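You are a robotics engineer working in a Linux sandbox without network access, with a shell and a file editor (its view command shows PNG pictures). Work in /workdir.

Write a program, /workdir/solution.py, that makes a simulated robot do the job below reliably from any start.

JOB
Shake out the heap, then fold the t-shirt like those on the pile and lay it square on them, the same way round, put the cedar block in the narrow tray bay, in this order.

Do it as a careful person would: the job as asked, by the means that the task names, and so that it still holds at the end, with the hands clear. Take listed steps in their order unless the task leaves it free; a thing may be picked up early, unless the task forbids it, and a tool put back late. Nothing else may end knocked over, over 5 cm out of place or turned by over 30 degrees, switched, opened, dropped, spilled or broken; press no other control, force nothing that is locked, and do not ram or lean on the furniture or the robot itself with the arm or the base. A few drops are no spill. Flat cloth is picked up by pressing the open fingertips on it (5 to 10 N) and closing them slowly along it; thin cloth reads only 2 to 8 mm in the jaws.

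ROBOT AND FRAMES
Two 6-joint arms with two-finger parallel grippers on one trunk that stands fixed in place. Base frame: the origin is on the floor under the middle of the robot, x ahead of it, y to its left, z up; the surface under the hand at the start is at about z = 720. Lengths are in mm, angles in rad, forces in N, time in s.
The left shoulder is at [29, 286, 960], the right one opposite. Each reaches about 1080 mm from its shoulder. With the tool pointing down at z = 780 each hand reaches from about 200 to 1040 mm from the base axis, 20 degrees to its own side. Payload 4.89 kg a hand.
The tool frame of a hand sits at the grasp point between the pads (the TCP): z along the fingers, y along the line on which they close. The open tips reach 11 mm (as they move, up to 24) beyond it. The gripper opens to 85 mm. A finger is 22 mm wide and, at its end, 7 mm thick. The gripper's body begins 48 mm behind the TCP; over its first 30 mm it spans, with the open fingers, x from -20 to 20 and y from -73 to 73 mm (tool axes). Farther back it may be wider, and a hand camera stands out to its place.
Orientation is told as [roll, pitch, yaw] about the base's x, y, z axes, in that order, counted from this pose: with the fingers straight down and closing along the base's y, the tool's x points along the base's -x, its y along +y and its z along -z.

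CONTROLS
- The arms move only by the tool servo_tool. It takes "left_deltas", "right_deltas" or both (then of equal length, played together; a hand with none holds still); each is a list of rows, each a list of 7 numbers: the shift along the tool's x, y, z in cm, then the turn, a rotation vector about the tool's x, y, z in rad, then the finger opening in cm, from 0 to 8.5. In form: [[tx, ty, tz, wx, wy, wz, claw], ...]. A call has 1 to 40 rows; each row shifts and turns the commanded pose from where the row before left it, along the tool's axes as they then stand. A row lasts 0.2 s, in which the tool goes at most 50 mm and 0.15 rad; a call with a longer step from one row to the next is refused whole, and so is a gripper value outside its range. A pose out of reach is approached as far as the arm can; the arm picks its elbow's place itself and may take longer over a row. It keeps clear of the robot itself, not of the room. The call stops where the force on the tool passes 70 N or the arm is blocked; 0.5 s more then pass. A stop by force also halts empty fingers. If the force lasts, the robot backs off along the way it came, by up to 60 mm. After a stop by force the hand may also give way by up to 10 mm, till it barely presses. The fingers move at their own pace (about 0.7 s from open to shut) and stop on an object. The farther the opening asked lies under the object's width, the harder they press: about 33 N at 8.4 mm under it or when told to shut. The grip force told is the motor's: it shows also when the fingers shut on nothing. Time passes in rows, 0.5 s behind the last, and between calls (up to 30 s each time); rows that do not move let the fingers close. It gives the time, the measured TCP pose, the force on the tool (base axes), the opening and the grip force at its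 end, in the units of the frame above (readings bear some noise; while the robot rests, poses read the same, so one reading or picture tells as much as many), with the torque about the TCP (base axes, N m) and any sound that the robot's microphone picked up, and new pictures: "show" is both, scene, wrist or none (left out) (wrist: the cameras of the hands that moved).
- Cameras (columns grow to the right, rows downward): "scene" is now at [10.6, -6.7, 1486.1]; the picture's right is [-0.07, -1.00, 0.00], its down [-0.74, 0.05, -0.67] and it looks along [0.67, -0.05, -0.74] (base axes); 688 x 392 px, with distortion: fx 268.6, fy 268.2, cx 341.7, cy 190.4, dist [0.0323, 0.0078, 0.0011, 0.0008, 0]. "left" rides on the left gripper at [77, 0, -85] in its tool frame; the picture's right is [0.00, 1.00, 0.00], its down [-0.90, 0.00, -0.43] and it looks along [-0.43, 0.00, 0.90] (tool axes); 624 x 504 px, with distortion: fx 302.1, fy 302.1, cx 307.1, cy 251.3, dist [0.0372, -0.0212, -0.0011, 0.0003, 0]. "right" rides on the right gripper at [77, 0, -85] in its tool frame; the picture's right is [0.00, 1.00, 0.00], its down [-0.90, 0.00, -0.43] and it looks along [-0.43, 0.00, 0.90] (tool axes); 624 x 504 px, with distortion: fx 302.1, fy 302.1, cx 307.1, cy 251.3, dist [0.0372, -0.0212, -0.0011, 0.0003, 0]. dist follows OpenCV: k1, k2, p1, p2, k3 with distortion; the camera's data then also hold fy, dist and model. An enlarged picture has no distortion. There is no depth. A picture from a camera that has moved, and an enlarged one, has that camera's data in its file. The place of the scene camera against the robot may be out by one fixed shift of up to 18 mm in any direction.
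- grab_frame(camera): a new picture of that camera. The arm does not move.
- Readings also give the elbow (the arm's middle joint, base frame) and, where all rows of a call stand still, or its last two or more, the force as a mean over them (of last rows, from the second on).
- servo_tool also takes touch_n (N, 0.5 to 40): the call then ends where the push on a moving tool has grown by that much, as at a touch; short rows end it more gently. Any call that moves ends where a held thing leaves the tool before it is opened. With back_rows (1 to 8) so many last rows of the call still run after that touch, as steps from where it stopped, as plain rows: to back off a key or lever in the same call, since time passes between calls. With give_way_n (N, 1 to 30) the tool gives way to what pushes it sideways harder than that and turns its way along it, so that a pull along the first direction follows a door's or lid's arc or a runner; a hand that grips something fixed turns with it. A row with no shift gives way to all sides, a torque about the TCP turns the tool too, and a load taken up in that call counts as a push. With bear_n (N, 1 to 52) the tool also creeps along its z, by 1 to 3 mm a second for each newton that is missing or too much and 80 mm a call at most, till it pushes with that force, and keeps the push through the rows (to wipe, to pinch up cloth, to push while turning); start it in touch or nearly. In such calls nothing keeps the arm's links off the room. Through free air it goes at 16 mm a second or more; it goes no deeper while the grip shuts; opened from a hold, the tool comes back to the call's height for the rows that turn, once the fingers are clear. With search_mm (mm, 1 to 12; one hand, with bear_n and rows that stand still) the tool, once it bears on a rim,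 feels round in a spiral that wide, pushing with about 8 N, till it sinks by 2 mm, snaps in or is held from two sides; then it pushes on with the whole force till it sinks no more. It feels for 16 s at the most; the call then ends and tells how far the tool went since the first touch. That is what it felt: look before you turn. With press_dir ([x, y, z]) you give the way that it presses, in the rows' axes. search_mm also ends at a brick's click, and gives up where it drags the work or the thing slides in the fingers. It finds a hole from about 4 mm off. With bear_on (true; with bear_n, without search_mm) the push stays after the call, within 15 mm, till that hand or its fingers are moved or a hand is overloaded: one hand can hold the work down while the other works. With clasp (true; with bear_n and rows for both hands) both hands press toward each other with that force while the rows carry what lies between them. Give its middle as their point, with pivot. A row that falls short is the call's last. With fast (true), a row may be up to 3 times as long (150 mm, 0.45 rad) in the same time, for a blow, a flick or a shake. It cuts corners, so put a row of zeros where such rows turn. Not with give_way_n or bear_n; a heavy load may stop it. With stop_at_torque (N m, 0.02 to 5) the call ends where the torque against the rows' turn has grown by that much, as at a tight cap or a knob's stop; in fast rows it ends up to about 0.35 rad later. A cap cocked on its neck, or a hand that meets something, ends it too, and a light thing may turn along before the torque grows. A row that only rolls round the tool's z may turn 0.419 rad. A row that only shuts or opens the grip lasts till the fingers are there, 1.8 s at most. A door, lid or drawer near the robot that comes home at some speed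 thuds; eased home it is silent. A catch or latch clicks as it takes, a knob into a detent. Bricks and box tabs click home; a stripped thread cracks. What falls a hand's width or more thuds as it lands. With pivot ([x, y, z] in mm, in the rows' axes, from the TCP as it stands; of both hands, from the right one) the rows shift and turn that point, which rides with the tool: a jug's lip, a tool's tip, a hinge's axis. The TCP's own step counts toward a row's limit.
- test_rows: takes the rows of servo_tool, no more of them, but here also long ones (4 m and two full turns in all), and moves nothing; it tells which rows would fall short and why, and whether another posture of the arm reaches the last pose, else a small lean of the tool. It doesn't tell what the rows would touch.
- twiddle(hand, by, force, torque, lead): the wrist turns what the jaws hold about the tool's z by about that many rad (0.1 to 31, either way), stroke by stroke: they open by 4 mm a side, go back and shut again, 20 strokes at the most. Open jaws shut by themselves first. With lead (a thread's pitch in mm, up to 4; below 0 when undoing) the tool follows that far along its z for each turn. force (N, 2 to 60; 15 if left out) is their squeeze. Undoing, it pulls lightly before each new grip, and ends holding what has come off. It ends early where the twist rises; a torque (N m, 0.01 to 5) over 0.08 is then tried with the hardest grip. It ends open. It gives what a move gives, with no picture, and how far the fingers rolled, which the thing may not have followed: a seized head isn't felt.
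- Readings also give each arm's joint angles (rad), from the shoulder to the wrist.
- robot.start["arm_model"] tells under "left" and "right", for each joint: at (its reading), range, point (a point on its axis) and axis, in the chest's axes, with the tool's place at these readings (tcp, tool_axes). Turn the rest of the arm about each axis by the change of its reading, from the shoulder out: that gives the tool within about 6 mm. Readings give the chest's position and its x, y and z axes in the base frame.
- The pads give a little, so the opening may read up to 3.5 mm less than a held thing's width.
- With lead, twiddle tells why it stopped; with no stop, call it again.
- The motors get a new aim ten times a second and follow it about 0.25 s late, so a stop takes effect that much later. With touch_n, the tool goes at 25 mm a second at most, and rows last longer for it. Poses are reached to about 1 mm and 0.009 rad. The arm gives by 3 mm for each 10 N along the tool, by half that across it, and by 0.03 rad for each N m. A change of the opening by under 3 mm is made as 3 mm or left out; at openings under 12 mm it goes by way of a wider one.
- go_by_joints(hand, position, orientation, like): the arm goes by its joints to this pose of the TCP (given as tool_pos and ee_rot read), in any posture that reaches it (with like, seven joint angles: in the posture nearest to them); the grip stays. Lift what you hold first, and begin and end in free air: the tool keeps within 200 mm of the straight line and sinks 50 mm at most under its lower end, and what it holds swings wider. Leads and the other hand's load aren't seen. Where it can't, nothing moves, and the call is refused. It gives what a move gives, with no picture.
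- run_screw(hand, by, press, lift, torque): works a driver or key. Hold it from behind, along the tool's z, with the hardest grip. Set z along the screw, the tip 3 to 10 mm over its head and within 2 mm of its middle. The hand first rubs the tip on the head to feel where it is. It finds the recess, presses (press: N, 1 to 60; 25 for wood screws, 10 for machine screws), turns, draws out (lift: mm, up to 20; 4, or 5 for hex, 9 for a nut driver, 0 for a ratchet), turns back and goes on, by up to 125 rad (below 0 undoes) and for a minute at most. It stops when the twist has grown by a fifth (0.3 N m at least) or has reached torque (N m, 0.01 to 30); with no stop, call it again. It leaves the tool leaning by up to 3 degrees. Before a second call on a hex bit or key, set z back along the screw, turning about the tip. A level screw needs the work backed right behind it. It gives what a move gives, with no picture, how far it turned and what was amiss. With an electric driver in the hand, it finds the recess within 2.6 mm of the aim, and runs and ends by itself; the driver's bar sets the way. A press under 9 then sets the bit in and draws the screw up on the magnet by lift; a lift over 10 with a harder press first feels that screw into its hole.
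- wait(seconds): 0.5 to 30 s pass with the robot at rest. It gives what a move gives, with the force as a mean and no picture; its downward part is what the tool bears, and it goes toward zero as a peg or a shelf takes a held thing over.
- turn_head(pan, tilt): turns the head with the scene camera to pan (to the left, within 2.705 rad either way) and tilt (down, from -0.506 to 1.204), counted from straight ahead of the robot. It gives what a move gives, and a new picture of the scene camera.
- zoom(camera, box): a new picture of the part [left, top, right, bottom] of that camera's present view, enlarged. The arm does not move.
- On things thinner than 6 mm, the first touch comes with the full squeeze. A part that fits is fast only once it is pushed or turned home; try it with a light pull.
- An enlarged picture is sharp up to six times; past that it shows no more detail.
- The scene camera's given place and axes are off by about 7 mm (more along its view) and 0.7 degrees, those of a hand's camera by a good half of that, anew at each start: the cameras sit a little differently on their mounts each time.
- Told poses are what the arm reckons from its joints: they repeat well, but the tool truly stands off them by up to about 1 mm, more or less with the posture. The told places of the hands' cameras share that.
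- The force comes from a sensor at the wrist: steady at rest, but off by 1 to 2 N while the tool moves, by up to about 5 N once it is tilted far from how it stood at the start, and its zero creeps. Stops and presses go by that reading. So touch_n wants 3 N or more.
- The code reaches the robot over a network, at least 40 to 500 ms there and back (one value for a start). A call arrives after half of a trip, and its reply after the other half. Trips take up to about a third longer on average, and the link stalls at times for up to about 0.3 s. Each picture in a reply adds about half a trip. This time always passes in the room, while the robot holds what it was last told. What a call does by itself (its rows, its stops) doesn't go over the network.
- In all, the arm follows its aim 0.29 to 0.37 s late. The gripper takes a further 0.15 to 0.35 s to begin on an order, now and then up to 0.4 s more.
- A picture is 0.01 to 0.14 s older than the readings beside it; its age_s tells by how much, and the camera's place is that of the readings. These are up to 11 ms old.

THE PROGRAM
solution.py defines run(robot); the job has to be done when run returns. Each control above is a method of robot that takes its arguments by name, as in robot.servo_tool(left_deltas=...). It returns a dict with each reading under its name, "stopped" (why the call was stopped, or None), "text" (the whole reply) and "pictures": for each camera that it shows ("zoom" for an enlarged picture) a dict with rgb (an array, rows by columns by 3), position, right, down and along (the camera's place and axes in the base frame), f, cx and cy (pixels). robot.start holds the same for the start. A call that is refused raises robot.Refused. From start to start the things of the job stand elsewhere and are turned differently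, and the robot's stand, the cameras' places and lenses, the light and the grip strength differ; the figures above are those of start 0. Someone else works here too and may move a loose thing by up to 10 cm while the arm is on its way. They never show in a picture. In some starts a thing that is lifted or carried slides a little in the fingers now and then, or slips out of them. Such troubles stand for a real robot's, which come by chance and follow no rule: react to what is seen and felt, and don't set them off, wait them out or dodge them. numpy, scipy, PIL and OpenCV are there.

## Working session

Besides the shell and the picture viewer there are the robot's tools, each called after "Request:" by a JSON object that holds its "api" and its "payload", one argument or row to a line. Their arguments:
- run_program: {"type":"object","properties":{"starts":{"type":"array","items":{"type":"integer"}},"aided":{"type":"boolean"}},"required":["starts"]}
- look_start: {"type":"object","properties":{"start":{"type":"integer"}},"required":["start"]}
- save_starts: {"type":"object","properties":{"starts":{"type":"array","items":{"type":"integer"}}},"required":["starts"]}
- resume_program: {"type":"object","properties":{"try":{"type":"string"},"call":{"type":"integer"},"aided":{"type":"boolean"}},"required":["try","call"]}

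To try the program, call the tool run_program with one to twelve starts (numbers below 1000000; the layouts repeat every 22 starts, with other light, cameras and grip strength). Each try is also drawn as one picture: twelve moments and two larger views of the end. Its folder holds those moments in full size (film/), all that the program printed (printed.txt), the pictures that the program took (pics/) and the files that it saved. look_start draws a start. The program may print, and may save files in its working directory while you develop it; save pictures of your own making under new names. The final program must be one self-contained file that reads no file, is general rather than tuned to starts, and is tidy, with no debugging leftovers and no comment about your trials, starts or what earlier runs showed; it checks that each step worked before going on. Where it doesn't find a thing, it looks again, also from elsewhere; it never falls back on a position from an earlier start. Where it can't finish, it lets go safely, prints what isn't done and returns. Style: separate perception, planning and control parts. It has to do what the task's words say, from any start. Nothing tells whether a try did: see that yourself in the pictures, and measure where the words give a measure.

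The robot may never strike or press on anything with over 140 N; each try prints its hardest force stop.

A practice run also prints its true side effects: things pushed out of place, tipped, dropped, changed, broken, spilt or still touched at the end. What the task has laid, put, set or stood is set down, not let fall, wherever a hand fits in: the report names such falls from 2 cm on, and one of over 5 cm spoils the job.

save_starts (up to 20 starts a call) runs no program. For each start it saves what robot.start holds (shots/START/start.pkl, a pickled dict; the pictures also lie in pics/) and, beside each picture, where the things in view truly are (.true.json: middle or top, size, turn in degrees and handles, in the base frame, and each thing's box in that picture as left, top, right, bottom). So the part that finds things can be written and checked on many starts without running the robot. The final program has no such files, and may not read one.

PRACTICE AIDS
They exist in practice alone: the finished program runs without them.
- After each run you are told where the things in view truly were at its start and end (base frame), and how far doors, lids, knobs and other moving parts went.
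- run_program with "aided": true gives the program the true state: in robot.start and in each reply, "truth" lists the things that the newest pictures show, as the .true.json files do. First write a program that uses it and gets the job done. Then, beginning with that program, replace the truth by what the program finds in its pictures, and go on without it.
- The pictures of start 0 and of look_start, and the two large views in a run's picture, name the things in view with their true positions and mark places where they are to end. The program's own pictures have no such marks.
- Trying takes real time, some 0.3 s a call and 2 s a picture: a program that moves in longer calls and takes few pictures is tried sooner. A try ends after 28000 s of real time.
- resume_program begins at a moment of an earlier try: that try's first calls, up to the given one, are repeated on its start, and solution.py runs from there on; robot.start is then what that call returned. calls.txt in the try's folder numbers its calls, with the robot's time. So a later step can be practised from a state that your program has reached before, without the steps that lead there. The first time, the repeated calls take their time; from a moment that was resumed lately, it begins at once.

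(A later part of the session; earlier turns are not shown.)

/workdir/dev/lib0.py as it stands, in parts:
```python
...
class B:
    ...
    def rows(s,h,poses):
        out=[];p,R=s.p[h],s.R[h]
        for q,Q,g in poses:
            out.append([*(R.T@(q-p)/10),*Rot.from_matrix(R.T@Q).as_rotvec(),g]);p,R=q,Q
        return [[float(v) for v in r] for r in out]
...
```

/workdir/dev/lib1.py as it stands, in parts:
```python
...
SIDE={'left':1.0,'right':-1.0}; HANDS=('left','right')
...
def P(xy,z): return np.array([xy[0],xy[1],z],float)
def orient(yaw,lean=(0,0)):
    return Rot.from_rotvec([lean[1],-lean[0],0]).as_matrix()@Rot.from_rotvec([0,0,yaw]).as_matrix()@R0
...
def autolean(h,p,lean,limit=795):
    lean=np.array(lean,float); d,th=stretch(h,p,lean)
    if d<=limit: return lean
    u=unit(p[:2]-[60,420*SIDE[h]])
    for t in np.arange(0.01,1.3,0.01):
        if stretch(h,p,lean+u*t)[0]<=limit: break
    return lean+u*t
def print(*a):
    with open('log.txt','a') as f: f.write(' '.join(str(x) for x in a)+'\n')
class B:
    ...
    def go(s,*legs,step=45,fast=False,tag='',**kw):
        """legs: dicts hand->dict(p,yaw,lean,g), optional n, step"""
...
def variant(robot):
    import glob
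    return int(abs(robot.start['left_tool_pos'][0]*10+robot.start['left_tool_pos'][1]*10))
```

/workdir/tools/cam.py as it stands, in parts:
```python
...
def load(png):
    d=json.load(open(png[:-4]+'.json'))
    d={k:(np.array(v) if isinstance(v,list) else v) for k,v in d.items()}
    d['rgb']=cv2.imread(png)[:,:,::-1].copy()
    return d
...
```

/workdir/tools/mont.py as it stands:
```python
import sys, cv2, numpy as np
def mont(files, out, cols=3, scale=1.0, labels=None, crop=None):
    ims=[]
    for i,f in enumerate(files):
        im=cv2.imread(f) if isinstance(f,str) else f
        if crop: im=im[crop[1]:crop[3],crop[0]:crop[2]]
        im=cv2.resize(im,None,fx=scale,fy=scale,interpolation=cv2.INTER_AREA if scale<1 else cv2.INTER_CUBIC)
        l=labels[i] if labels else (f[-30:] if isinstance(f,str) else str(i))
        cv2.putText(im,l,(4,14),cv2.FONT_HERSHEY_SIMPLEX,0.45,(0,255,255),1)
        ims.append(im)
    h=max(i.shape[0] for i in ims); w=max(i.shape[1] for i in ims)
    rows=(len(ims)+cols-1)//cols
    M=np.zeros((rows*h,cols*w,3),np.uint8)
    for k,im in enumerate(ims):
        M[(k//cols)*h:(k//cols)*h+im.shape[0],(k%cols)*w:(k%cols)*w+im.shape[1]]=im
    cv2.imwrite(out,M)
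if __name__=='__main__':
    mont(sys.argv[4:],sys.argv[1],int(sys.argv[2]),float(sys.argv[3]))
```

Request:
{"api": "resume_program", "payload": {
  "try": "runs/005_start16",
  "call": 15,
  "aided": true
}}

```text
start 16: the program crashed; ended at 168 s after 31 calls; force stops 0; side effects: ts tee is still touched; picture: runs/008_start16/film.png
truly, at the start (base frame, mm): pink t-shirt middle [725.0, 97.0, 755.0], its own corners (two of the hem, then the upper outer ends) [[720.0, 16.0, 722.0], [702.0, 92.0, 721.0], [823.0, 114.0, 721.0], [652.0, 36.0, 723.0]], the middle of its top edge [778.0, 188.0, 721.0], 17% lying open; cedar block middle [600.0, 364.0, 731.0], turned -89.0 degrees; narrow tray bay top [617.0, -360.0, 724.0], turned -86.0 degrees; folded pink t-shirt middle [785.0, -345.0, 755.0], turned -86.0 degrees; white clothes tray middle [760.0, -350.0, 728.0], turned -86.0 degrees; folded black t-shirt middle [795.0, -345.0, 734.0], turned -87.0 degrees
truly, at the end (base frame, mm): pink t-shirt middle [878.0, 91.0, 855.0], its own corners (two of the hem, then the upper outer ends) [[884.0, 47.0, 735.0], [884.0, 33.0, 886.0], [887.0, 138.0, 868.0], [927.0, 67.0, 722.0]], the middle of its top edge [826.0, 116.0, 764.0], 12% lying open; cedar block middle [601.0, 364.0, 731.0], turned -89.0 degrees
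Traceback (most recent call last):
  File "solution.py", line 149, in run
    pile=b.truth('folded pink t-shirt'); a=np.radians(pile['yaw']+90); d=np.array([np.cos(a),np.sin(a)]); c=np.array(pile['centre'][:2])
                                                      ~~~~^^^^^^^
TypeError: 'NoneType' object is not subscriptable
```

```bash
cd /workdir; R=runs/008_start16; cut -c1-170 $R/log.txt | tail -n +8; tail -18 $R/calls.txt | tr '\n' ';'; python3 tools/mont.py v/a.png 4 0.75 $(ls $R/pics/*.png | sort | tail -20)
```

```text
L 456.5175243076645 [-0.99996161 -0.00876199] [-0.00876199  0.99996161]
down n=15 t=82.8 r81  L [843, 284, 744] F[-0.2, 0.4, 5.9] o40.8 g1 R [560, -430, 979] F[0.0, 1.0, 0.6] o25.5 g0
pinch n=1 t=88.8 r120  L [843, 283, 746] F[0.6, -1.7, 8.3] o5.1 g4 R [560, -430, 979] F[0.1, 0.9, 0.7] o25.5 g0
fold n=26 t=95.3 r146  L [842, 351, 859] F[-0.4, -0.2, -0.1] o24.9 g0 R [560, -430, 979] F[0.2, 0.8, 0.7] o25.5 g0
   TRUTH [[544, -96, 749], [570, 223, 734], [860, 114, 737], [924, -105, 738]] neck [994.0, 71.0, 723.0] open 0.75 top 756.0
down n=11 t=98.6 r151  L [593, 210, 746] F[-0.3, 0.2, 6.8] o39.9 g0 R [560, -430, 978] F[0.3, 1.0, 0.4] o25.5 g0
pinch n=1 t=100.4 r160  L [593, 210, 746] F[1.5, -1.7, 8.0] o2.7 g25 R [560, -430, 978] F[0.3, 1.3, 0.4] o25.5 g0
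fold n=20 t=106.0 r178  L [556, 347, 859] F[0.4, 0.2, 0.0] o25.5 g0 R [560, -430, 978] F[0.4, 0.6, 0.5] o25.5 g0
down n=15 t=110.1 r184  L [557, 347, 859] F[0.4, -0.1, -0.1] o25.5 g0 R [847, -91, 745] F[-0.5, 1.1, 4.9] o40.8 g1
pinch n=1 t=113.0 r198  L [556, 347, 860] F[0.3, 0.2, 0.1] o25.5 g0 R [847, -91, 747] F[0.8, 0.1, 7.7] o3.9 g24
fold n=19 t=118.4 r217  L [557, 347, 859] F[0.2, 0.5, -0.1] o25.5 g0 R [848, -210, 859] F[0.0, 0.4, 0.5] o24.9 g0
   TRUTH [[540, -26, 723], [532, 137, 748], [844, 124, 738], [912, -39, 746]] neck [995.0, 76.0, 722.0] open 0.62 top 754.0
down n=12 t=121.9 r222  L [557, 347, 860] F[0.1, 0.2, -0.2] o25.5 g0 R [562, -14, 746] F[-1.5, -0.2, 10.1] o40.5 g2
pinch n=1 t=124.5 r235  L [557, 347, 860] F[0.0, 0.4, -0.1] o25.5 g0 R [563, -13, 748] F[0.0, -0.2, 11.9] o3.6 g25
fold n=21 t=130.1 r257  L [557, 347, 860] F[0.2, 0.6, -0.2] o25.5 g0 R [562, -213, 858] F[0.0, 0.5, 0.8] o25.2 g0
 n=7 t=132.7 r259  L [560, 431, 980] F[0.3, 0.0, -0.5] o25.5 g0 R [560, -429, 981] F[0.0, 0.9, 0.3] o25.2 g0
   TRUTH [[538, -23, 724], [513, 76, 740], [824, 114, 738], [910, -40, 745]] neck [980.0, 87.0, 724.0] open 0.59 top 753.0
down n=14 t=138.1 r271  L [538, 163, 744] F[-0.1, 0.6, 0.3] o45.6 g0 R [542, 2, 746] F[3.2, 1.0, 11.6] o36.3 g3
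pinch n=1 t=140.4 r283 stopped in row 1 (right hand): the held thing left the tool; the commanded pose is now the measured one L [538, 163, 744] F[0.0, 0.4, 0.6] o0.0 g14
cross n=21 t=146.0 r311  L [958, 166, 761] F[-0.3, -0.1, -0.2] o0.0 g14 R [959, 6, 763] F[0.0, 0.8, 1.9] o2.4 g25
 n=6 t=148.3 r319  L [968, 167, 860] F[-0.2, 0.0, -0.9] o24.9 g0 R [971, 7, 860] F[0.0, 0.7, 1.6] o25.2 g0
 n=15 t=153.3 r323  L [561, 431, 980] F[0.0, -0.4, -0.5] o24.9 g0 R [559, -430, 980] F[0.3, 0.9, 0.7] o25.2 g0
   TRUTH [[812, -18, 749], [815, 5, 750], [835, 107, 740], [933, -43, 744]] neck [989.0, 94.0, 723.0] open 0.39 top 771.0
down n=16 t=158.0 r336  L [561, 431, 980] F[0.1, -0.2, -0.3] o24.9 g0 R [758, 86, 746] F[0.1, -0.2, 3.4] o60.3 g1
pinch n=1 t=164.3 r371  L [560, 431, 980] F[0.0, -0.1, -0.5] o24.9 g0 R [758, 86, 749] F[-0.6, -0.1, 7.9] o7.2 g6
 n=8 t=167.2 r394  L [561, 431, 980] F[0.1, 0.3, -0.1] o24.9 g0 R [860, 86, 1018] F[0.0, 0.7, 0.9] o6.0 g2
29 110.1 s servo_tool;30 113.0 s servo_tool;31 118.4 s servo_tool;32 121.9 s servo_tool;33 124.5 s servo_tool;34 130.1 s servo_tool;35 132.7 s servo_tool;36 133.1 s zoom;37 138.1 s servo_tool;38 140.4 s servo_tool;39 146.0 s servo_tool;40 148.3 s servo_tool;41 153.3 s servo_tool;42 153.7 s zoom;43 158.0 s servo_tool;44 164.3 s servo_tool;45 167.2 s servo_tool;46 167.8 s zoom;
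```

View /workdir/v/a.png

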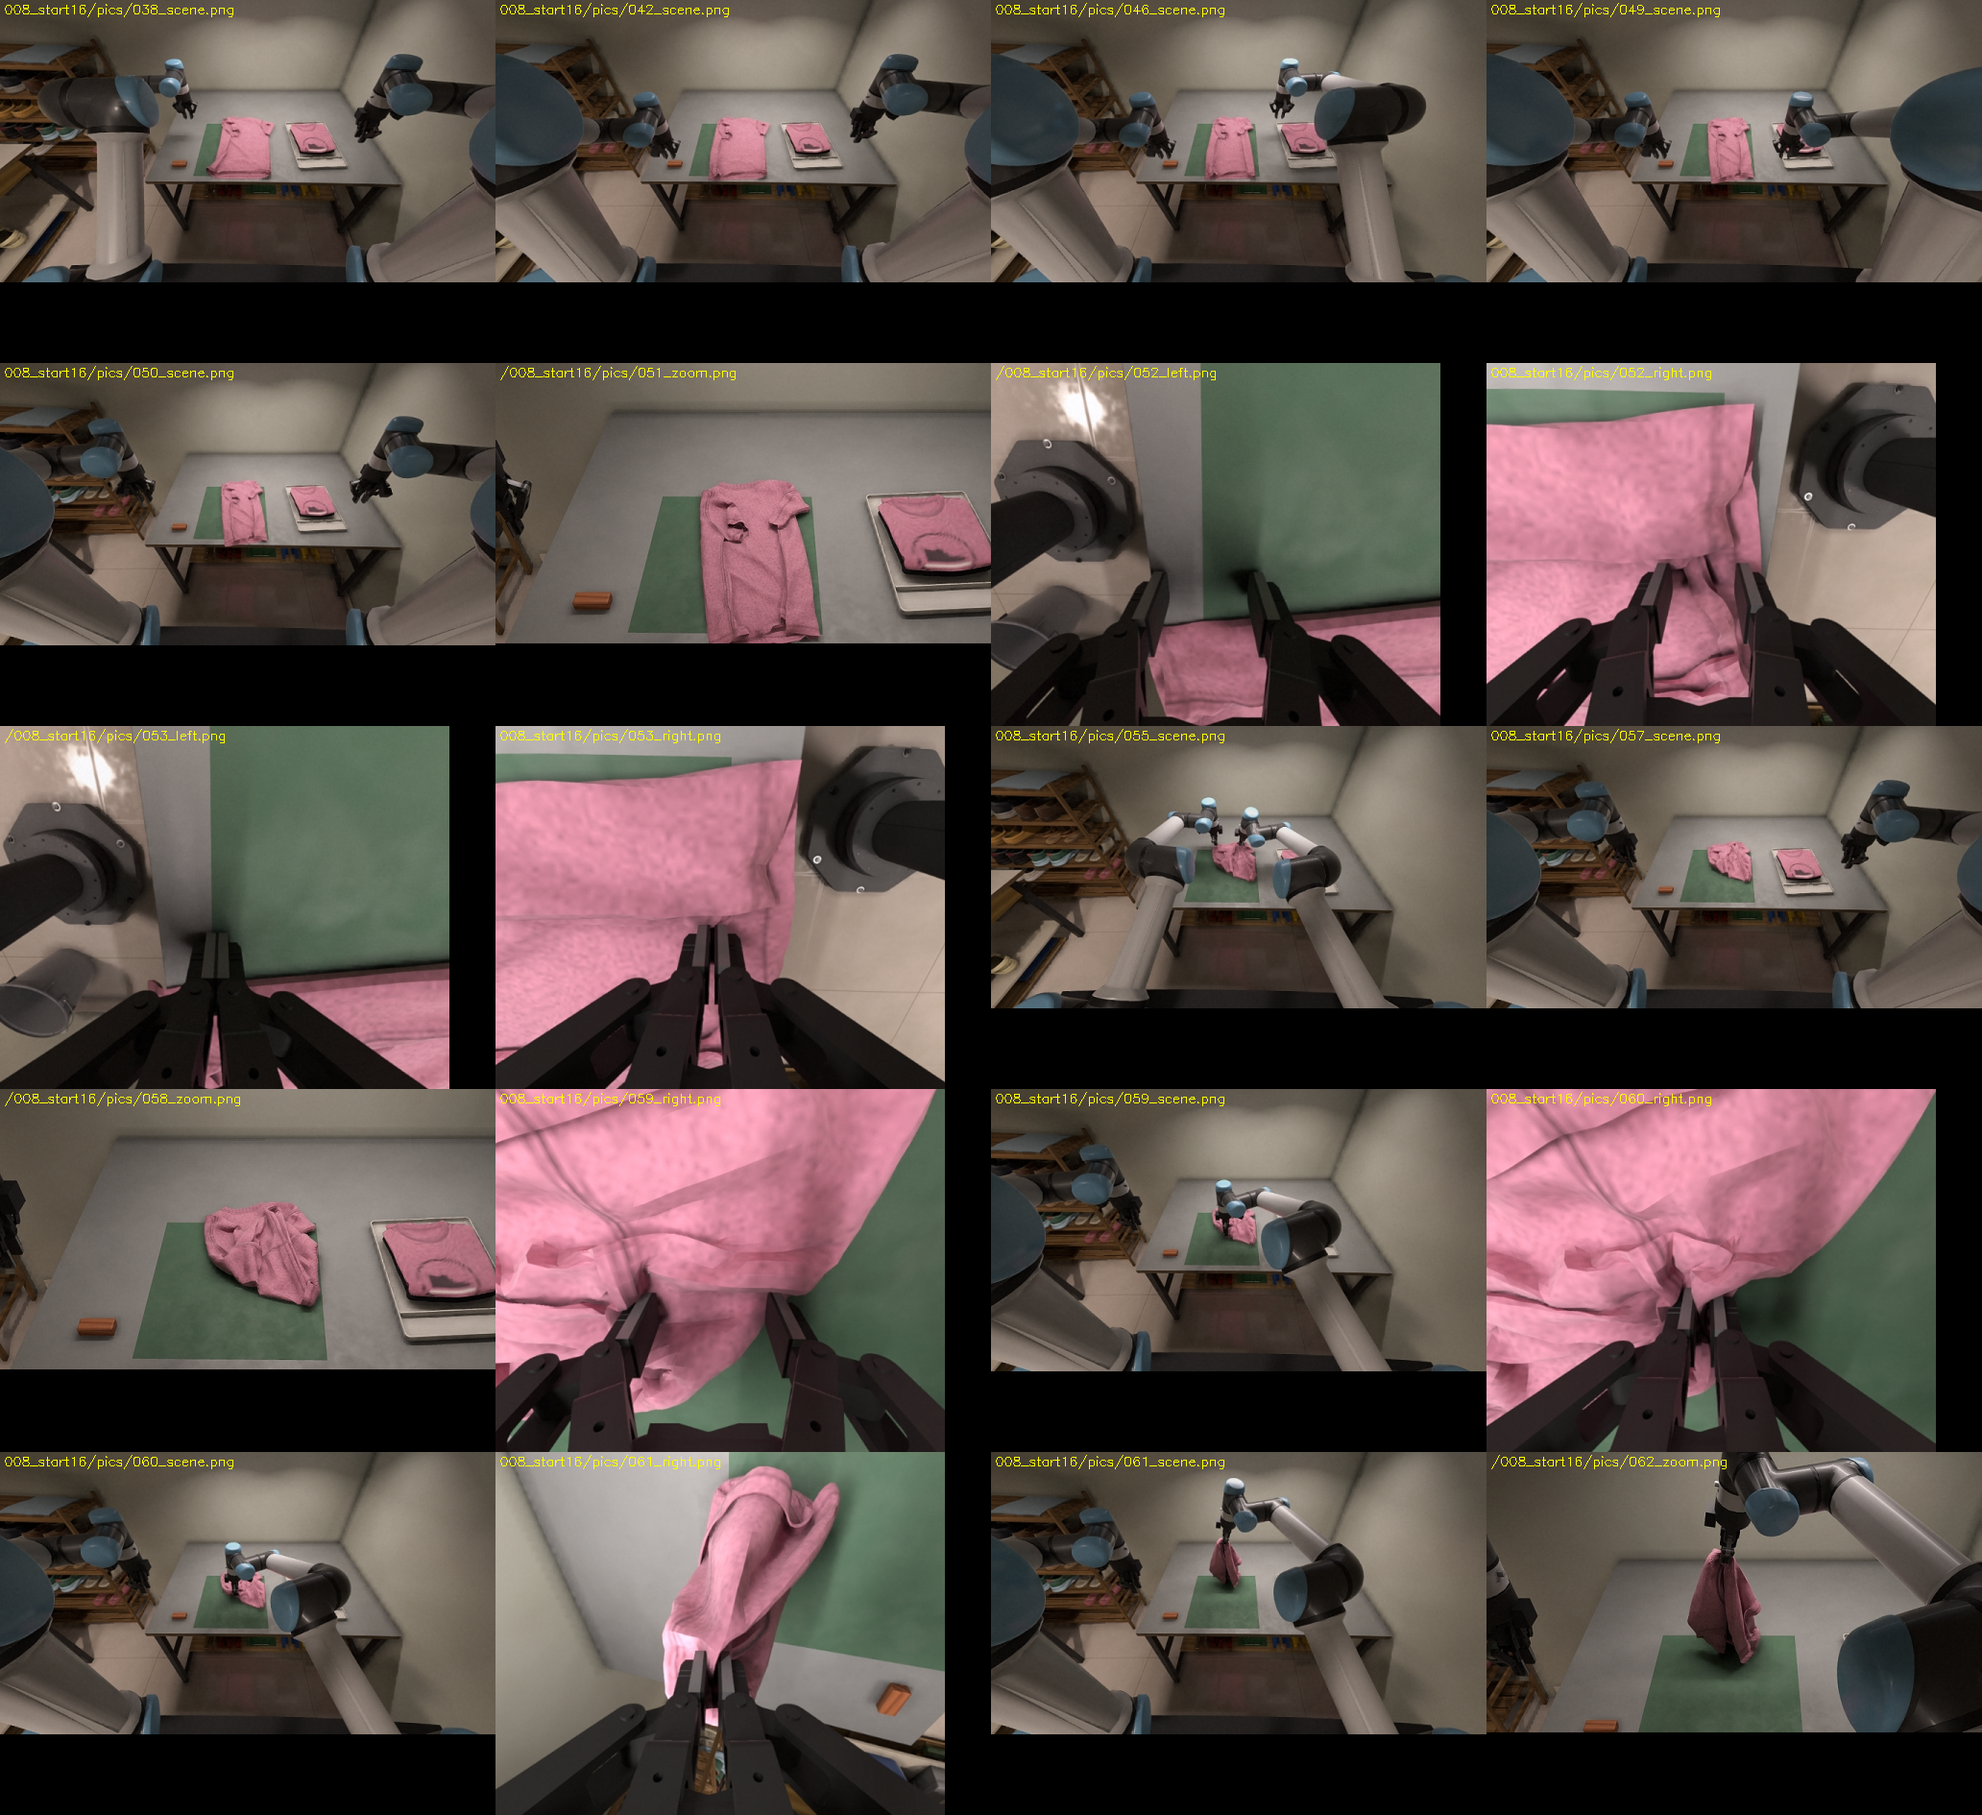

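```bash
cd /workdir; cat dev/lib1.py > solution.py; cat >> solution.py <<'E'
def run(robot):
    b=B(robot); rng=np.random.default_rng(variant(robot)); out=[]
    b.go(dict(left=dict(p=[650,300,1000]),right=dict(p=[650,-300,1000])))
    for k in range(260):
        c=np.array([rng.uniform(580,900),rng.uniform(-100,250)]); a=rng.uniform(-1.8,1.8); d=np.array([np.sin(a),np.cos(a)])
        z=rng.choice([750,750,850,1100]); rows={}; poses={}
        for h in HANDS:
            yaw=rng.uniform(-1.7,1.7); lean=rng.normal(0,0.25,2); zz=z+rng.uniform(0,30)
            pts=[P(c+SIDE[h]*d*s,zz) for s in np.linspace(230,25,28)]
            p,R=b.p[h],b.R[h]; rows[h]=[]; poses[h]=[]
            for q in pts:
                Q=orient(yaw,autolean(h,q,lean,808))
                rows[h].append([float(v) for v in(*(R.T@(q-p)/10),*Rot.from_matrix(R.T@Q).as_rotvec(),k%2*4.0)]); p,R=q,Q; poses[h].append((q,Q))
        try: r=robot.test_rows(left_deltas=rows['left'],right_deltas=rows['right']); txt=r['text']
        except robot.Refused as e: txt='REFUSED '+str(e)
        out.append((poses,txt,k%2))
    pickle.dump(out,open('samples.pkl','wb'))
E
```

```text
(no output)
```

Request:
{"api": "run_program", "payload": {
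  "starts": [0,22]
}}

```text
start 0: the program ran to its end; ended at 92 s after 261 calls; force stops 0; side effects: none; picture: runs/009_start0/film.png
truly, at the start (base frame, mm): pink t-shirt middle [695.0, 29.0, 755.0], its own corners (two of the hem, then the upper outer ends) [[700.0, 110.0, 722.0], [718.0, 34.0, 721.0], [597.0, 12.0, 721.0], [768.0, 90.0, 723.0]], the middle of its top edge [642.0, -62.0, 721.0], 17% lying open; cedar block middle [540.0, 277.0, 731.0], turned -103.0 degrees; narrow tray bay top [566.0, -317.0, 724.0], turned -112.0 degrees; folded pink t-shirt middle [724.0, -376.0, 755.0], turned -111.0 degrees; white clothes tray middle [699.0, -370.0, 728.0], turned -112.0 degrees
truly, at the end (base frame, mm): pink t-shirt middle [695.0, 29.0, 755.0], its own corners (two of the hem, then the upper outer ends) [[700.0, 110.0, 722.0], [718.0, 34.0, 721.0], [597.0, 12.0, 721.0], [768.0, 90.0, 723.0]], the middle of its top edge [642.0, -62.0, 721.0], 17% lying open; cedar block middle [540.0, 277.0, 731.0], turned -103.0 degrees; narrow tray bay top [566.0, -317.0, 724.0], turned -112.0 degrees; folded pink t-shirt middle [724.0, -376.0, 755.0], turned -111.0 degrees; folded black t-shirt middle [729.0, -382.0, 734.0], turned -112.0 degrees; white clothes tray middle [699.0, -370.0, 728.0], turned -112.0 degrees

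start 22: the program ran to its end; ended at 82 s after 261 calls; force stops 0; side effects: none; picture: runs/009_start22/film.png
truly, at the start (base frame, mm): pink t-shirt middle [695.0, 29.0, 755.0], its own corners (two of the hem, then the upper outer ends) [[700.0, 110.0, 722.0], [718.0, 34.0, 721.0], [597.0, 12.0, 721.0], [768.0, 90.0, 723.0]], the middle of its top edge [642.0, -62.0, 721.0], 17% lying open; cedar block middle [540.0, 277.0, 731.0], turned -103.0 degrees; narrow tray bay top [566.0, -317.0, 724.0], turned -112.0 degrees; folded pink t-shirt middle [724.0, -376.0, 755.0], turned -111.0 degrees; white clothes tray middle [699.0, -370.0, 728.0], turned -112.0 degrees; folded black t-shirt middle [729.0, -382.0, 734.0], turned -112.0 degrees
truly, at the end (base frame, mm): pink t-shirt middle [695.0, 29.0, 755.0], its own corners (two of the hem, then the upper outer ends) [[700.0, 110.0, 722.0], [718.0, 34.0, 721.0], [597.0, 12.0, 721.0], [768.0, 90.0, 723.0]], the middle of its top edge [642.0, -62.0, 721.0], 17% lying open; cedar block middle [540.0, 277.0, 731.0], turned -103.0 degrees; narrow tray bay top [566.0, -317.0, 724.0], turned -112.0 degrees; folded pink t-shirt middle [724.0, -376.0, 755.0], turned -111.0 degrees; folded black t-shirt middle [729.0, -382.0, 734.0], turned -112.0 degrees; white clothes tray middle [699.0, -370.0, 728.0], turned -112.0 degrees
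```

```bash
cd /workdir; python3 -c "
import pickle
o=pickle.load(open('runs/009_start0/samples.pkl','rb'))
for x in o[:7]: print(x[1][:700]); print('--')
"
```

```text
every row is in reach
--
every row is in reach
--
left hand would fall short: row 10 (row 10: the arm would meet the other arm; short by 5.0 mm and 0.0 rad; another posture of the arm reaches the last pose)
right hand would fall short: row 1 (row 1: joint 3 at its end (1 is at the shoulder); short by 7.0 mm and 0.017 rad; another posture of the arm reaches the last pose)
--
every row is in reach
--
every row is in reach
--
left hand would fall short: row 21, 22, 23 (row 21: the arm would meet the other arm; short by 7.0 mm and 0.0 rad; another posture of the arm reaches the last pose)
right hand would fall short: row 22, 23 (row 22: the arm would meet the other arm; short by 7.0 mm and 0.017 rad; another posture of the arm reaches the last pose)
--
left hand would fall short: row 27, 28 (row 27: the arm would meet the other arm; short by 7.0 mm and 0.0 rad; another posture of the arm reaches the last pose)
right hand would fall short: row 28 (row 28: the arm would meet the other arm; short by 8.0 mm and 0.0 rad; another posture of the arm reaches the last pose)
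--
```

```bash
cd /workdir; ls; ls runs; cat dev/lib1.py; cat tools/cam.py; cat tools/mont.py
```

```text
dev
pics
runs
shots
solution.py
start0
tools
v
003_start0
004_start0
004_start2
004_start4
004_start5
005_start0
005_start10
005_start14
005_start16
005_start22
005_start5
005_start8
005_start9
006_start16
007_start16
008_start16
009_start0
009_start22
import numpy as np, cv2, time, pickle
from scipy.spatial.transform import Rotation as Rot
R0=np.diag([-1.,1.,-1.]); TZ=720.0
SIDE={'left':1.0,'right':-1.0}; HANDS=('left','right')
def unit(v): v=np.asarray(v,float); return v/(np.linalg.norm(v)+1e-12)
def P(xy,z): return np.array([xy[0],xy[1],z],float)
def orient(yaw,lean=(0,0)):
    return Rot.from_rotvec([lean[1],-lean[0],0]).as_matrix()@Rot.from_rotvec([0,0,yaw]).as_matrix()@R0
def split(R):
    a=R[:,2]; t=np.arccos(np.clip(-a[2],-1,1)); lean=unit(a[:2])*t
    Y=Rot.from_rotvec([lean[1],-lean[0],0]).as_matrix().T@R@R0
    return np.arctan2(Y[1,0],Y[0,0]),lean
def stretch(h,p,lean):
    a=orient(0,lean)[:,2]; w=p-242*a-[60,420*SIDE[h],960]
    r=max(np.hypot(w[0],w[1]),140); th=np.arctan2(w[1],w[0])+SIDE[h]*np.arcsin(134/r)
    u=np.array([np.cos(th),np.sin(th),0]); n=np.array([-u[1],u[0],0])
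    w1=w-100*unit(np.cross(a,n))
    return np.hypot(w1@u,w1[2]),th
def autolean(h,p,lean,limit=795):
    lean=np.array(lean,float); d,th=stretch(h,p,lean)
    if d<=limit: return lean
    u=unit(p[:2]-[60,420*SIDE[h]])
    for t in np.arange(0.01,1.3,0.01):
        if stretch(h,p,lean+u*t)[0]<=limit: break
    return lean+u*t
def print(*a):
    with open('log.txt','a') as f: f.write(' '.join(str(x) for x in a)+'\n')
class B:
    def __init__(s,robot):
        s.r=robot; s.last=robot.start; s.t0=time.time(); s.st={}
        s.g={h:(s.last[h+'_opening']/10 if s.last[h+'_finger_force']<3 else 0.0) for h in HANDS}
        s.g={h:min(v,8.5) for h,v in s.g.items()}
        s.sync()
    def sync(s):
        s.p={};s.R={}
        for h in HANDS:
            s.R[h]=Rot.from_euler('xyz',s.last[h+'_ee_rot']).as_matrix()@R0
            f=np.array(s.last[h+'_ft_force']); a=s.R[h][:,2]
            s.p[h]=np.array(s.last[h+'_tool_pos'],float)-(0.3*(f@a)*a if abs(f@a)>3 else 0)
    def state(s,h):
        y,l=split(s.R[h]); return dict(p=s.p[h].copy(),yaw=y,lean=l,g=s.g[h])
    def go(s,*legs,step=45,fast=False,tag='',**kw):
        """legs: dicts hand->dict(p,yaw,lean,g), optional n, step"""
        hands=[h for h in HANDS if any(h in l for l in legs)]
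        cur={h:s.state(h) for h in hands}; last={h:(s.p[h],s.R[h]) for h in hands}
        rows={h:[] for h in hands}; mr=0.44 if fast else 0.145
        for leg in legs:
            new={h:{**cur[h],**{k:(np.array(v,float) if k in('p','lean') else v) for k,v in leg.get(h,{}).items()}} for h in hands}
            st=leg.get('step',step); n=max(leg.get('n',1),*[int(np.ceil(np.linalg.norm(new[h]['p']-cur[h]['p'])/st-1e-6)) for h in hands])
            while True:
                out={};ok=True;end={}
                for h in hands:
                    p,R=last[h];out[h]=[]
                    for k in range(1,n+1):
                        m={q:cur[h][q]+(new[h][q]-cur[h][q])*k/n for q in('p','yaw','lean')}
                        Q=orient(m['yaw'],autolean(h,m['p'],m['lean']))
                        w=Rot.from_matrix(R.T@Q).as_rotvec(); d=R.T@(m['p']-p)
                        nw=np.linalg.norm(w)
                        if nw>mr:
                            if n<60 and k>1 or n==1: ok=False
                            w=w*mr/nw; Q=R@Rot.from_rotvec(w).as_matrix()
                        out[h].append([float(v) for v in(*(d/10),*w,new[h]['g'])]); p,R=m['p'],Q
                    end[h]=(p,R)
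                if ok: break
                n+=1
            for h in hands: rows[h]+=out[h]
            last=end;cur=new
        n=len(rows[hands[0]])
        for i in range(0,n,40):
            k=dict(kw)
            if fast:k['fast']=True
            if i+40<n: k.pop('show',None)
            s.last=s.r.servo_tool(**{h+'_deltas':rows[h][i:i+40] for h in hands},**k)
            if s.last['stopped']: break
        for h in hands: s.g[h]=cur[h]['g']
        s.sync(); s.log(tag+' n=%d'%n)
        if not s.last['stopped'] and 'bear_n' not in kw:
            for h in hands:
                e=np.linalg.norm(s.p[h]-cur[h]['p'])
                if e>6: print('    SHORT',h,round(e),[l for l in s.last['text'].split('\n') if ': [' not in l or 'row' in l])
        return s.last
    def log(s,t=''):
        l=s.last
        print(t,'t=%.1f'%l['time'],'r%.0f'%(time.time()-s.t0),l['stopped'] or '',*['%s %s F%s o%.1f g%.0f'%(h[0].upper(),np.round(l[h+'_tool_pos']).astype(int).tolist(),l[h+'_ft_force'],l[h+'_opening'],l[h+'_finger_force']) for h in HANDS])
    def truth(s,name='pink t-shirt'):
        for t in s.last.get('truth',[]):
            if t['name']==name: return t
    def tt(s):
        t=s.truth()
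        if t: print('   TRUTH',np.array(t['own_corners']).astype(int).tolist(),'neck',t['neck'],'open',t['lies_open'],'top',t['top_z'])
        return t
    def pinch(s,T,op=4.0,n=5,z=742.5,hover=800,**kw):
        def at(h,p,y,dz):
            lean=autolean(h,P(p,744),(0,0),790); t=np.linalg.norm(lean); a=orient(y,lean)[:,2]
            q=P(np.array(p[:2])-23*a[:2],z-23*(1-np.cos(t))+11*np.sin(t)+dz)
            return dict(p=q,yaw=y,lean=lean)
        legs=[{h:dict(**at(h,p,y,hover-z),g=op) for h,(p,y) in T.items()},{**{h:at(h,p,y,12) for h,(p,y) in T.items()},'n':1},{**{h:at(h,p,y,0) for h,(p,y) in T.items()},'n':2}]
        s.go(*legs,tag='down',**kw)
        legs=[{h:dict(g=0) for h in T}]
        s.go(*legs,tag='pinch',**kw)
    def park(s,box=[200,100,460,250]):
        s.go({h:dict(p=P(s.p[h],max(s.p[h][2],880))) for h in HANDS},{h:dict(p=[560,430*SIDE[h],980],lean=(0,0)) for h in HANDS},show='scene')
        s.r.zoom(camera='scene',box=box)
        return s.tt()
    def survey(s,c,z=1120,h='left'):
        o='right' if h=='left' else 'left'
        s.go({h:dict(p=[c[0]+30,c[1],z],yaw=0,lean=(0.3,0),g=8.5),o:dict(p=[500,450*SIDE[o],1000],yaw=0,lean=(0,0))},show='both')
        return s.tt()
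def variant(robot):
    import glob
    return int(abs(robot.start['left_tool_pos'][0]*10+robot.start['left_tool_pos'][1]*10))
import numpy as np, cv2, json
def load(png):
    d=json.load(open(png[:-4]+'.json'))
    d={k:(np.array(v) if isinstance(v,list) else v) for k,v in d.items()}
    d['rgb']=cv2.imread(png)[:,:,::-1].copy()
    return d
def project(c,P):
    D=np.asarray(P,float)-c['position']
    z=np.maximum(D@c['along'],1e-3); x=D@c['right']/z; y=D@c['down']/z
    if c.get('dist') is not None:
        k1,k2,p1,p2,k3=c['dist']; r2=np.minimum(x*x+y*y,3.0); k=1+k1*r2+k2*r2*r2+k3*r2**3
        x,y=x*k+2*p1*x*y+p2*(r2+2*x*x),y*k+p1*(r2+2*y*y)+2*p2*x*y
    return np.stack([c['cx']+c['f']*x,c['cy']+c.get('fy',c['f'])*y],-1)
def ortho(c,box,mm=2.0,z=720):
    x0,x1,y0,y1=box
    X,Y=np.meshgrid(np.arange(x1,x0,-mm),np.arange(y1,y0,-mm),indexing='ij')
    uv=project(c,np.stack([X,Y,np.full_like(X,z)],-1)).astype(np.float32)
    return cv2.remap(c['rgb'],uv[...,0],uv[...,1],cv2.INTER_CUBIC)
def grid(o,box,mm,step=100):
    o=o.copy()
    for x in range(int(np.ceil(box[0]/step))*step,int(box[1]),step):
        for y in range(int(np.ceil(box[2]/step))*step,int(box[3]),step):
            p=(int((box[3]-y)/mm),int((box[1]-x)/mm)); cv2.drawMarker(o,p,(255,255,0),cv2.MARKER_CROSS,5)
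            if y==int(np.ceil(box[2]/step))*step: cv2.putText(o,str(x),(p[0]-34,p[1]),0,0.4,(255,255,0))
            if x==int(np.ceil(box[0]/step))*step: cv2.putText(o,str(y),(p[0],p[1]-4),0,0.4,(255,255,0))
    return o
import sys, cv2, numpy as np
def mont(files, out, cols=3, scale=1.0, labels=None, crop=None):
    ims=[]
    for i,f in enumerate(files):
        im=cv2.imread(f) if isinstance(f,str) else f
        if crop: im=im[crop[1]:crop[3],crop[0]:crop[2]]
        im=cv2.resize(im,None,fx=scale,fy=scale,interpolation=cv2.INTER_AREA if scale<1 else cv2.INTER_CUBIC)
        l=labels[i] if labels else (f[-30:] if isinstance(f,str) else str(i))
        cv2.putText(im,l,(4,14),cv2.FONT_HERSHEY_SIMPLEX,0.45,(0,255,255),1)
        ims.append(im)
    h=max(i.shape[0] for i in ims); w=max(i.shape[1] for i in ims)
    rows=(len(ims)+cols-1)//cols
    M=np.zeros((rows*h,cols*w,3),np.uint8)
    for k,im in enumerate(ims):
        M[(k//cols)*h:(k//cols)*h+im.shape[0],(k%cols)*w:(k%cols)*w+im.shape[1]]=im
    cv2.imwrite(out,M)
if __name__=='__main__':
    mont(sys.argv[4:],sys.argv[1],int(sys.argv[2]),float(sys.argv[3]))
```

View /workdir/start0/pics/000_scene.png

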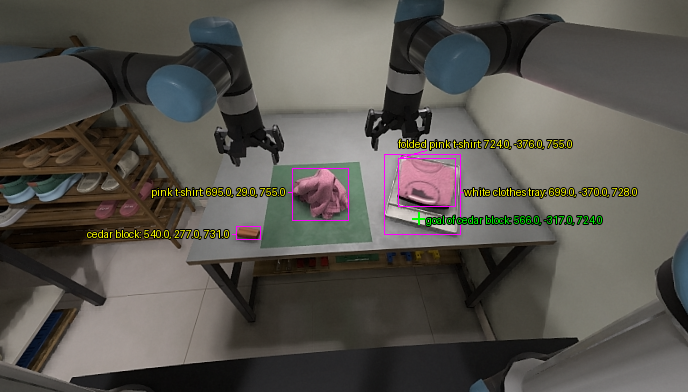

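```bash
cd /workdir; python3 tools/mont.py v/lay.png 3 0.75 $(for i in 0 1 2 3 4 5 7 12 21; do echo shots/$i/pics/000_scene.png; done); python3 - <<'E'
import pickle,json
s=pickle.load(open('shots/0/start.pkl','rb'))
print(s.keys()); print(s['arm_model'])
print(open('shots/0/pics/000_scene.true.json').read())
S=pickle.load(open('runs/009_start0/samples.pkl','rb'))
import collections,re
print(collections.Counter(re.sub(r'[\d\.]+','N',x[1])[:160] for x in S).most_common(12))
E
```

```text
dict_keys(['stopped', 'text', 'time', 'left_tool_pos', 'left_ee_rot', 'left_ft_force', 'left_moment', 'left_opening', 'left_finger_force', 'left_joint angles', 'left_elbow', 'right_tool_pos', 'right_ee_rot', 'right_ft_force', 'right_moment', 'right_opening', 'right_finger_force', 'right_joint angles', 'right_elbow', 'chest position', 'chest axes', 'head pan, tilt', 'pictures', 'arm_model'])
{'left': {'at': [0.22567, 0.07767, 0.0, 1.70955, 1.78774, 1.57062, 0.22619], 'range': [[-2.96706, 2.96706], [-1.65806, 1.95477], [0.0, 0.0], [0.03491, 2.86234], [-1.15192, 4.76475], [-2.96706, 2.96706], [-3.05433, 3.05433]], 'point': [[60.0, 420.0, 0.0], [29.1, 285.5, 0.0], [29.1, 285.5, 0.0], [90.6, 405.8, 423.7], [463.8, 320.1, 339.5], [435.3, 196.3, 339.5], [532.8, 173.9, 239.6]], 'axis': [[0.0, 0.0, -1.0], [0.2238, 0.9746, 0.0], [0.0, 0.0, 0.0], [0.2238, 0.9746, 0.0], [-0.2238, -0.9746, 0.0], [0.9746, -0.2238, 0.0004], [-0.0004, 0.0003, 1.0]], 'slides': [False, False, False, False, False, False, False], 'tcp': [532.9, 173.9, 97.5], 'tool_axes': [[-1.0, -0.0004, -0.0004], [-0.0004, 1.0, -0.0003], [0.0004, -0.0003, -1.0]]}, 'right': {'at': [0.23736, 0.07749, 0.0, 1.63241, 1.71007, 1.5708, 0.23736], 'range': [[-2.96706, 2.96706], [-1.65806, 1.95477], [0.0, 0.0], [0.03491, 2.86234], [-1.15192, 4.76475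], [-2.96706, 2.96706], [-3.05433, 3.05433]], 'point': [[60.0, -420.0, 0.0], [27.5, -285.9, 0.0], [27.5, -285.9, 0.0], [90.3, -405.5, 423.7], [467.6, -314.2, 369.4], [437.8, -190.7, 369.4], [535.0, -167.2, 269.4]], 'axis': [[0.0, 0.0, 1.0], [-0.2352, 0.972, 0.0], [0.0, 0.0, 0.0], [-0.2352, 0.972, 0.0], [0.2352, -0.972, 0.0], [-0.972, -0.2352, -0.0003], [0.0003, 0.0, -1.0]], 'slides': [False, False, False, False, False, False, False], 'tcp': [535.0, -167.2, 127.4], 'tool_axes': [[-1.0, -0.0001, -0.0003], [-0.0001, 1.0, 0.0], [0.0003, 0.0, -1.0]]}}
{"time_s": 0.0, "things": [{"name": "pink t-shirt", "centre": [695.0, 29.0, 755.0], "corners": [[763.0, 138.0, 724.0], [595.0, 57.0, 726.0], [629.0, -69.0, 730.0], [780.0, -9.0, 730.0]], "top_z": 847.0, "own_corners": [[700.0, 110.0, 722.0], [718.0, 34.0, 721.0], [597.0, 12.0, 721.0], [768.0, 90.0, 723.0]], "lies_open": 0.17, "neck": [642.0, -62.0, 721.0], "box": [292, 168, 348, 220]}, {"name": "cedar block", "centre": [540.0, 277.0, 731.0], "size": [70.0, 30.0, 22.0], "yaw": -103.0, "tilt": 0, "foot_top_z": [720.0, 742.0], "box": [236, 226, 260, 239]}, {"name": "narrow tray bay", "top": [566.0, -317.0, 724.0], "size": [230.0, 54.0], "yaw": -112.0}, {"name": "folded pink t-shirt", "centre": [724.0, -376.0, 755.0], "size": [215.0, 244.0, 21.0], "yaw": -111.0, "tilt": 0, "foot_top_z": [745.0, 765.0], "box": [398, 158, 455, 206]}, {"name": "white clothes tray", "centre": [699.0, -370.0, 728.0], "size": [245.0, 350.0, 16.0], "yaw": -112.0, "tilt": 0, "foot_top_z": [720.0, 736.0], "box": [384, 154, 460, 234]}]}
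[('every row is in reach', 175), ('left hand would fall short: row N, N, N (row N: the arm would meet the other arm; short by N mm and N rad; another posture of the arm reaches the last pose)\nrig', 18), ('left hand would fall short: row N (row N: the arm would meet the other arm; short by N mm and N rad; another posture of the arm reaches the last pose)', 18), ('left hand would fall short: row N, N (row N: the arm would meet the other arm; short by N mm and N rad; another posture of the arm reaches the last pose)\nright ', 14), ('left hand would fall short: row N (row N: the arm would meet the other arm; short by N mm and N rad; another posture of the arm reaches the last pose)\nright han', 4), ('left hand would fall short: row N, N, N, N, N (row N: the arm would meet the other arm; short by N mm and N rad; another posture of the arm reaches the last pos', 3), ('left hand would fall short: row N, N, N (row N: joint N at its end (N is at the shoulder); short by N mm and N rad; another posture of the arm reaches the last ', 2), ('left hand would fall short: row N, N, N, N, N (row N: joint N at its end (N is at the shoulder); short by N mm and N rad; another posture of the arm reaches the', 2), ('right hand would fall short: row N (row N: the arm would meet the other arm; short by N mm and N rad; another posture of the arm reaches the last pose)', 2), ('right hand would fall short: row N, N, N, N, N, N, N, N, N, N (row N: joint N at its end (N is at the shoulder); short by N mm and N rad; another posture of the', 2), ('right hand would fall short: row N, N, N, N, N, N, N, N, N, N, N, N, N, N, N, N, N, N, N, N, N (row N: joint N at its end (N is at the shoulder); short by N mm ', 1), ('right hand would fall short: row N, N, N, N, N, N, N, N, N, N, N, N, N, N, N (row N: joint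 N at its end (N is at the shoulder); short by N mm and N rad; another', 1)]
```

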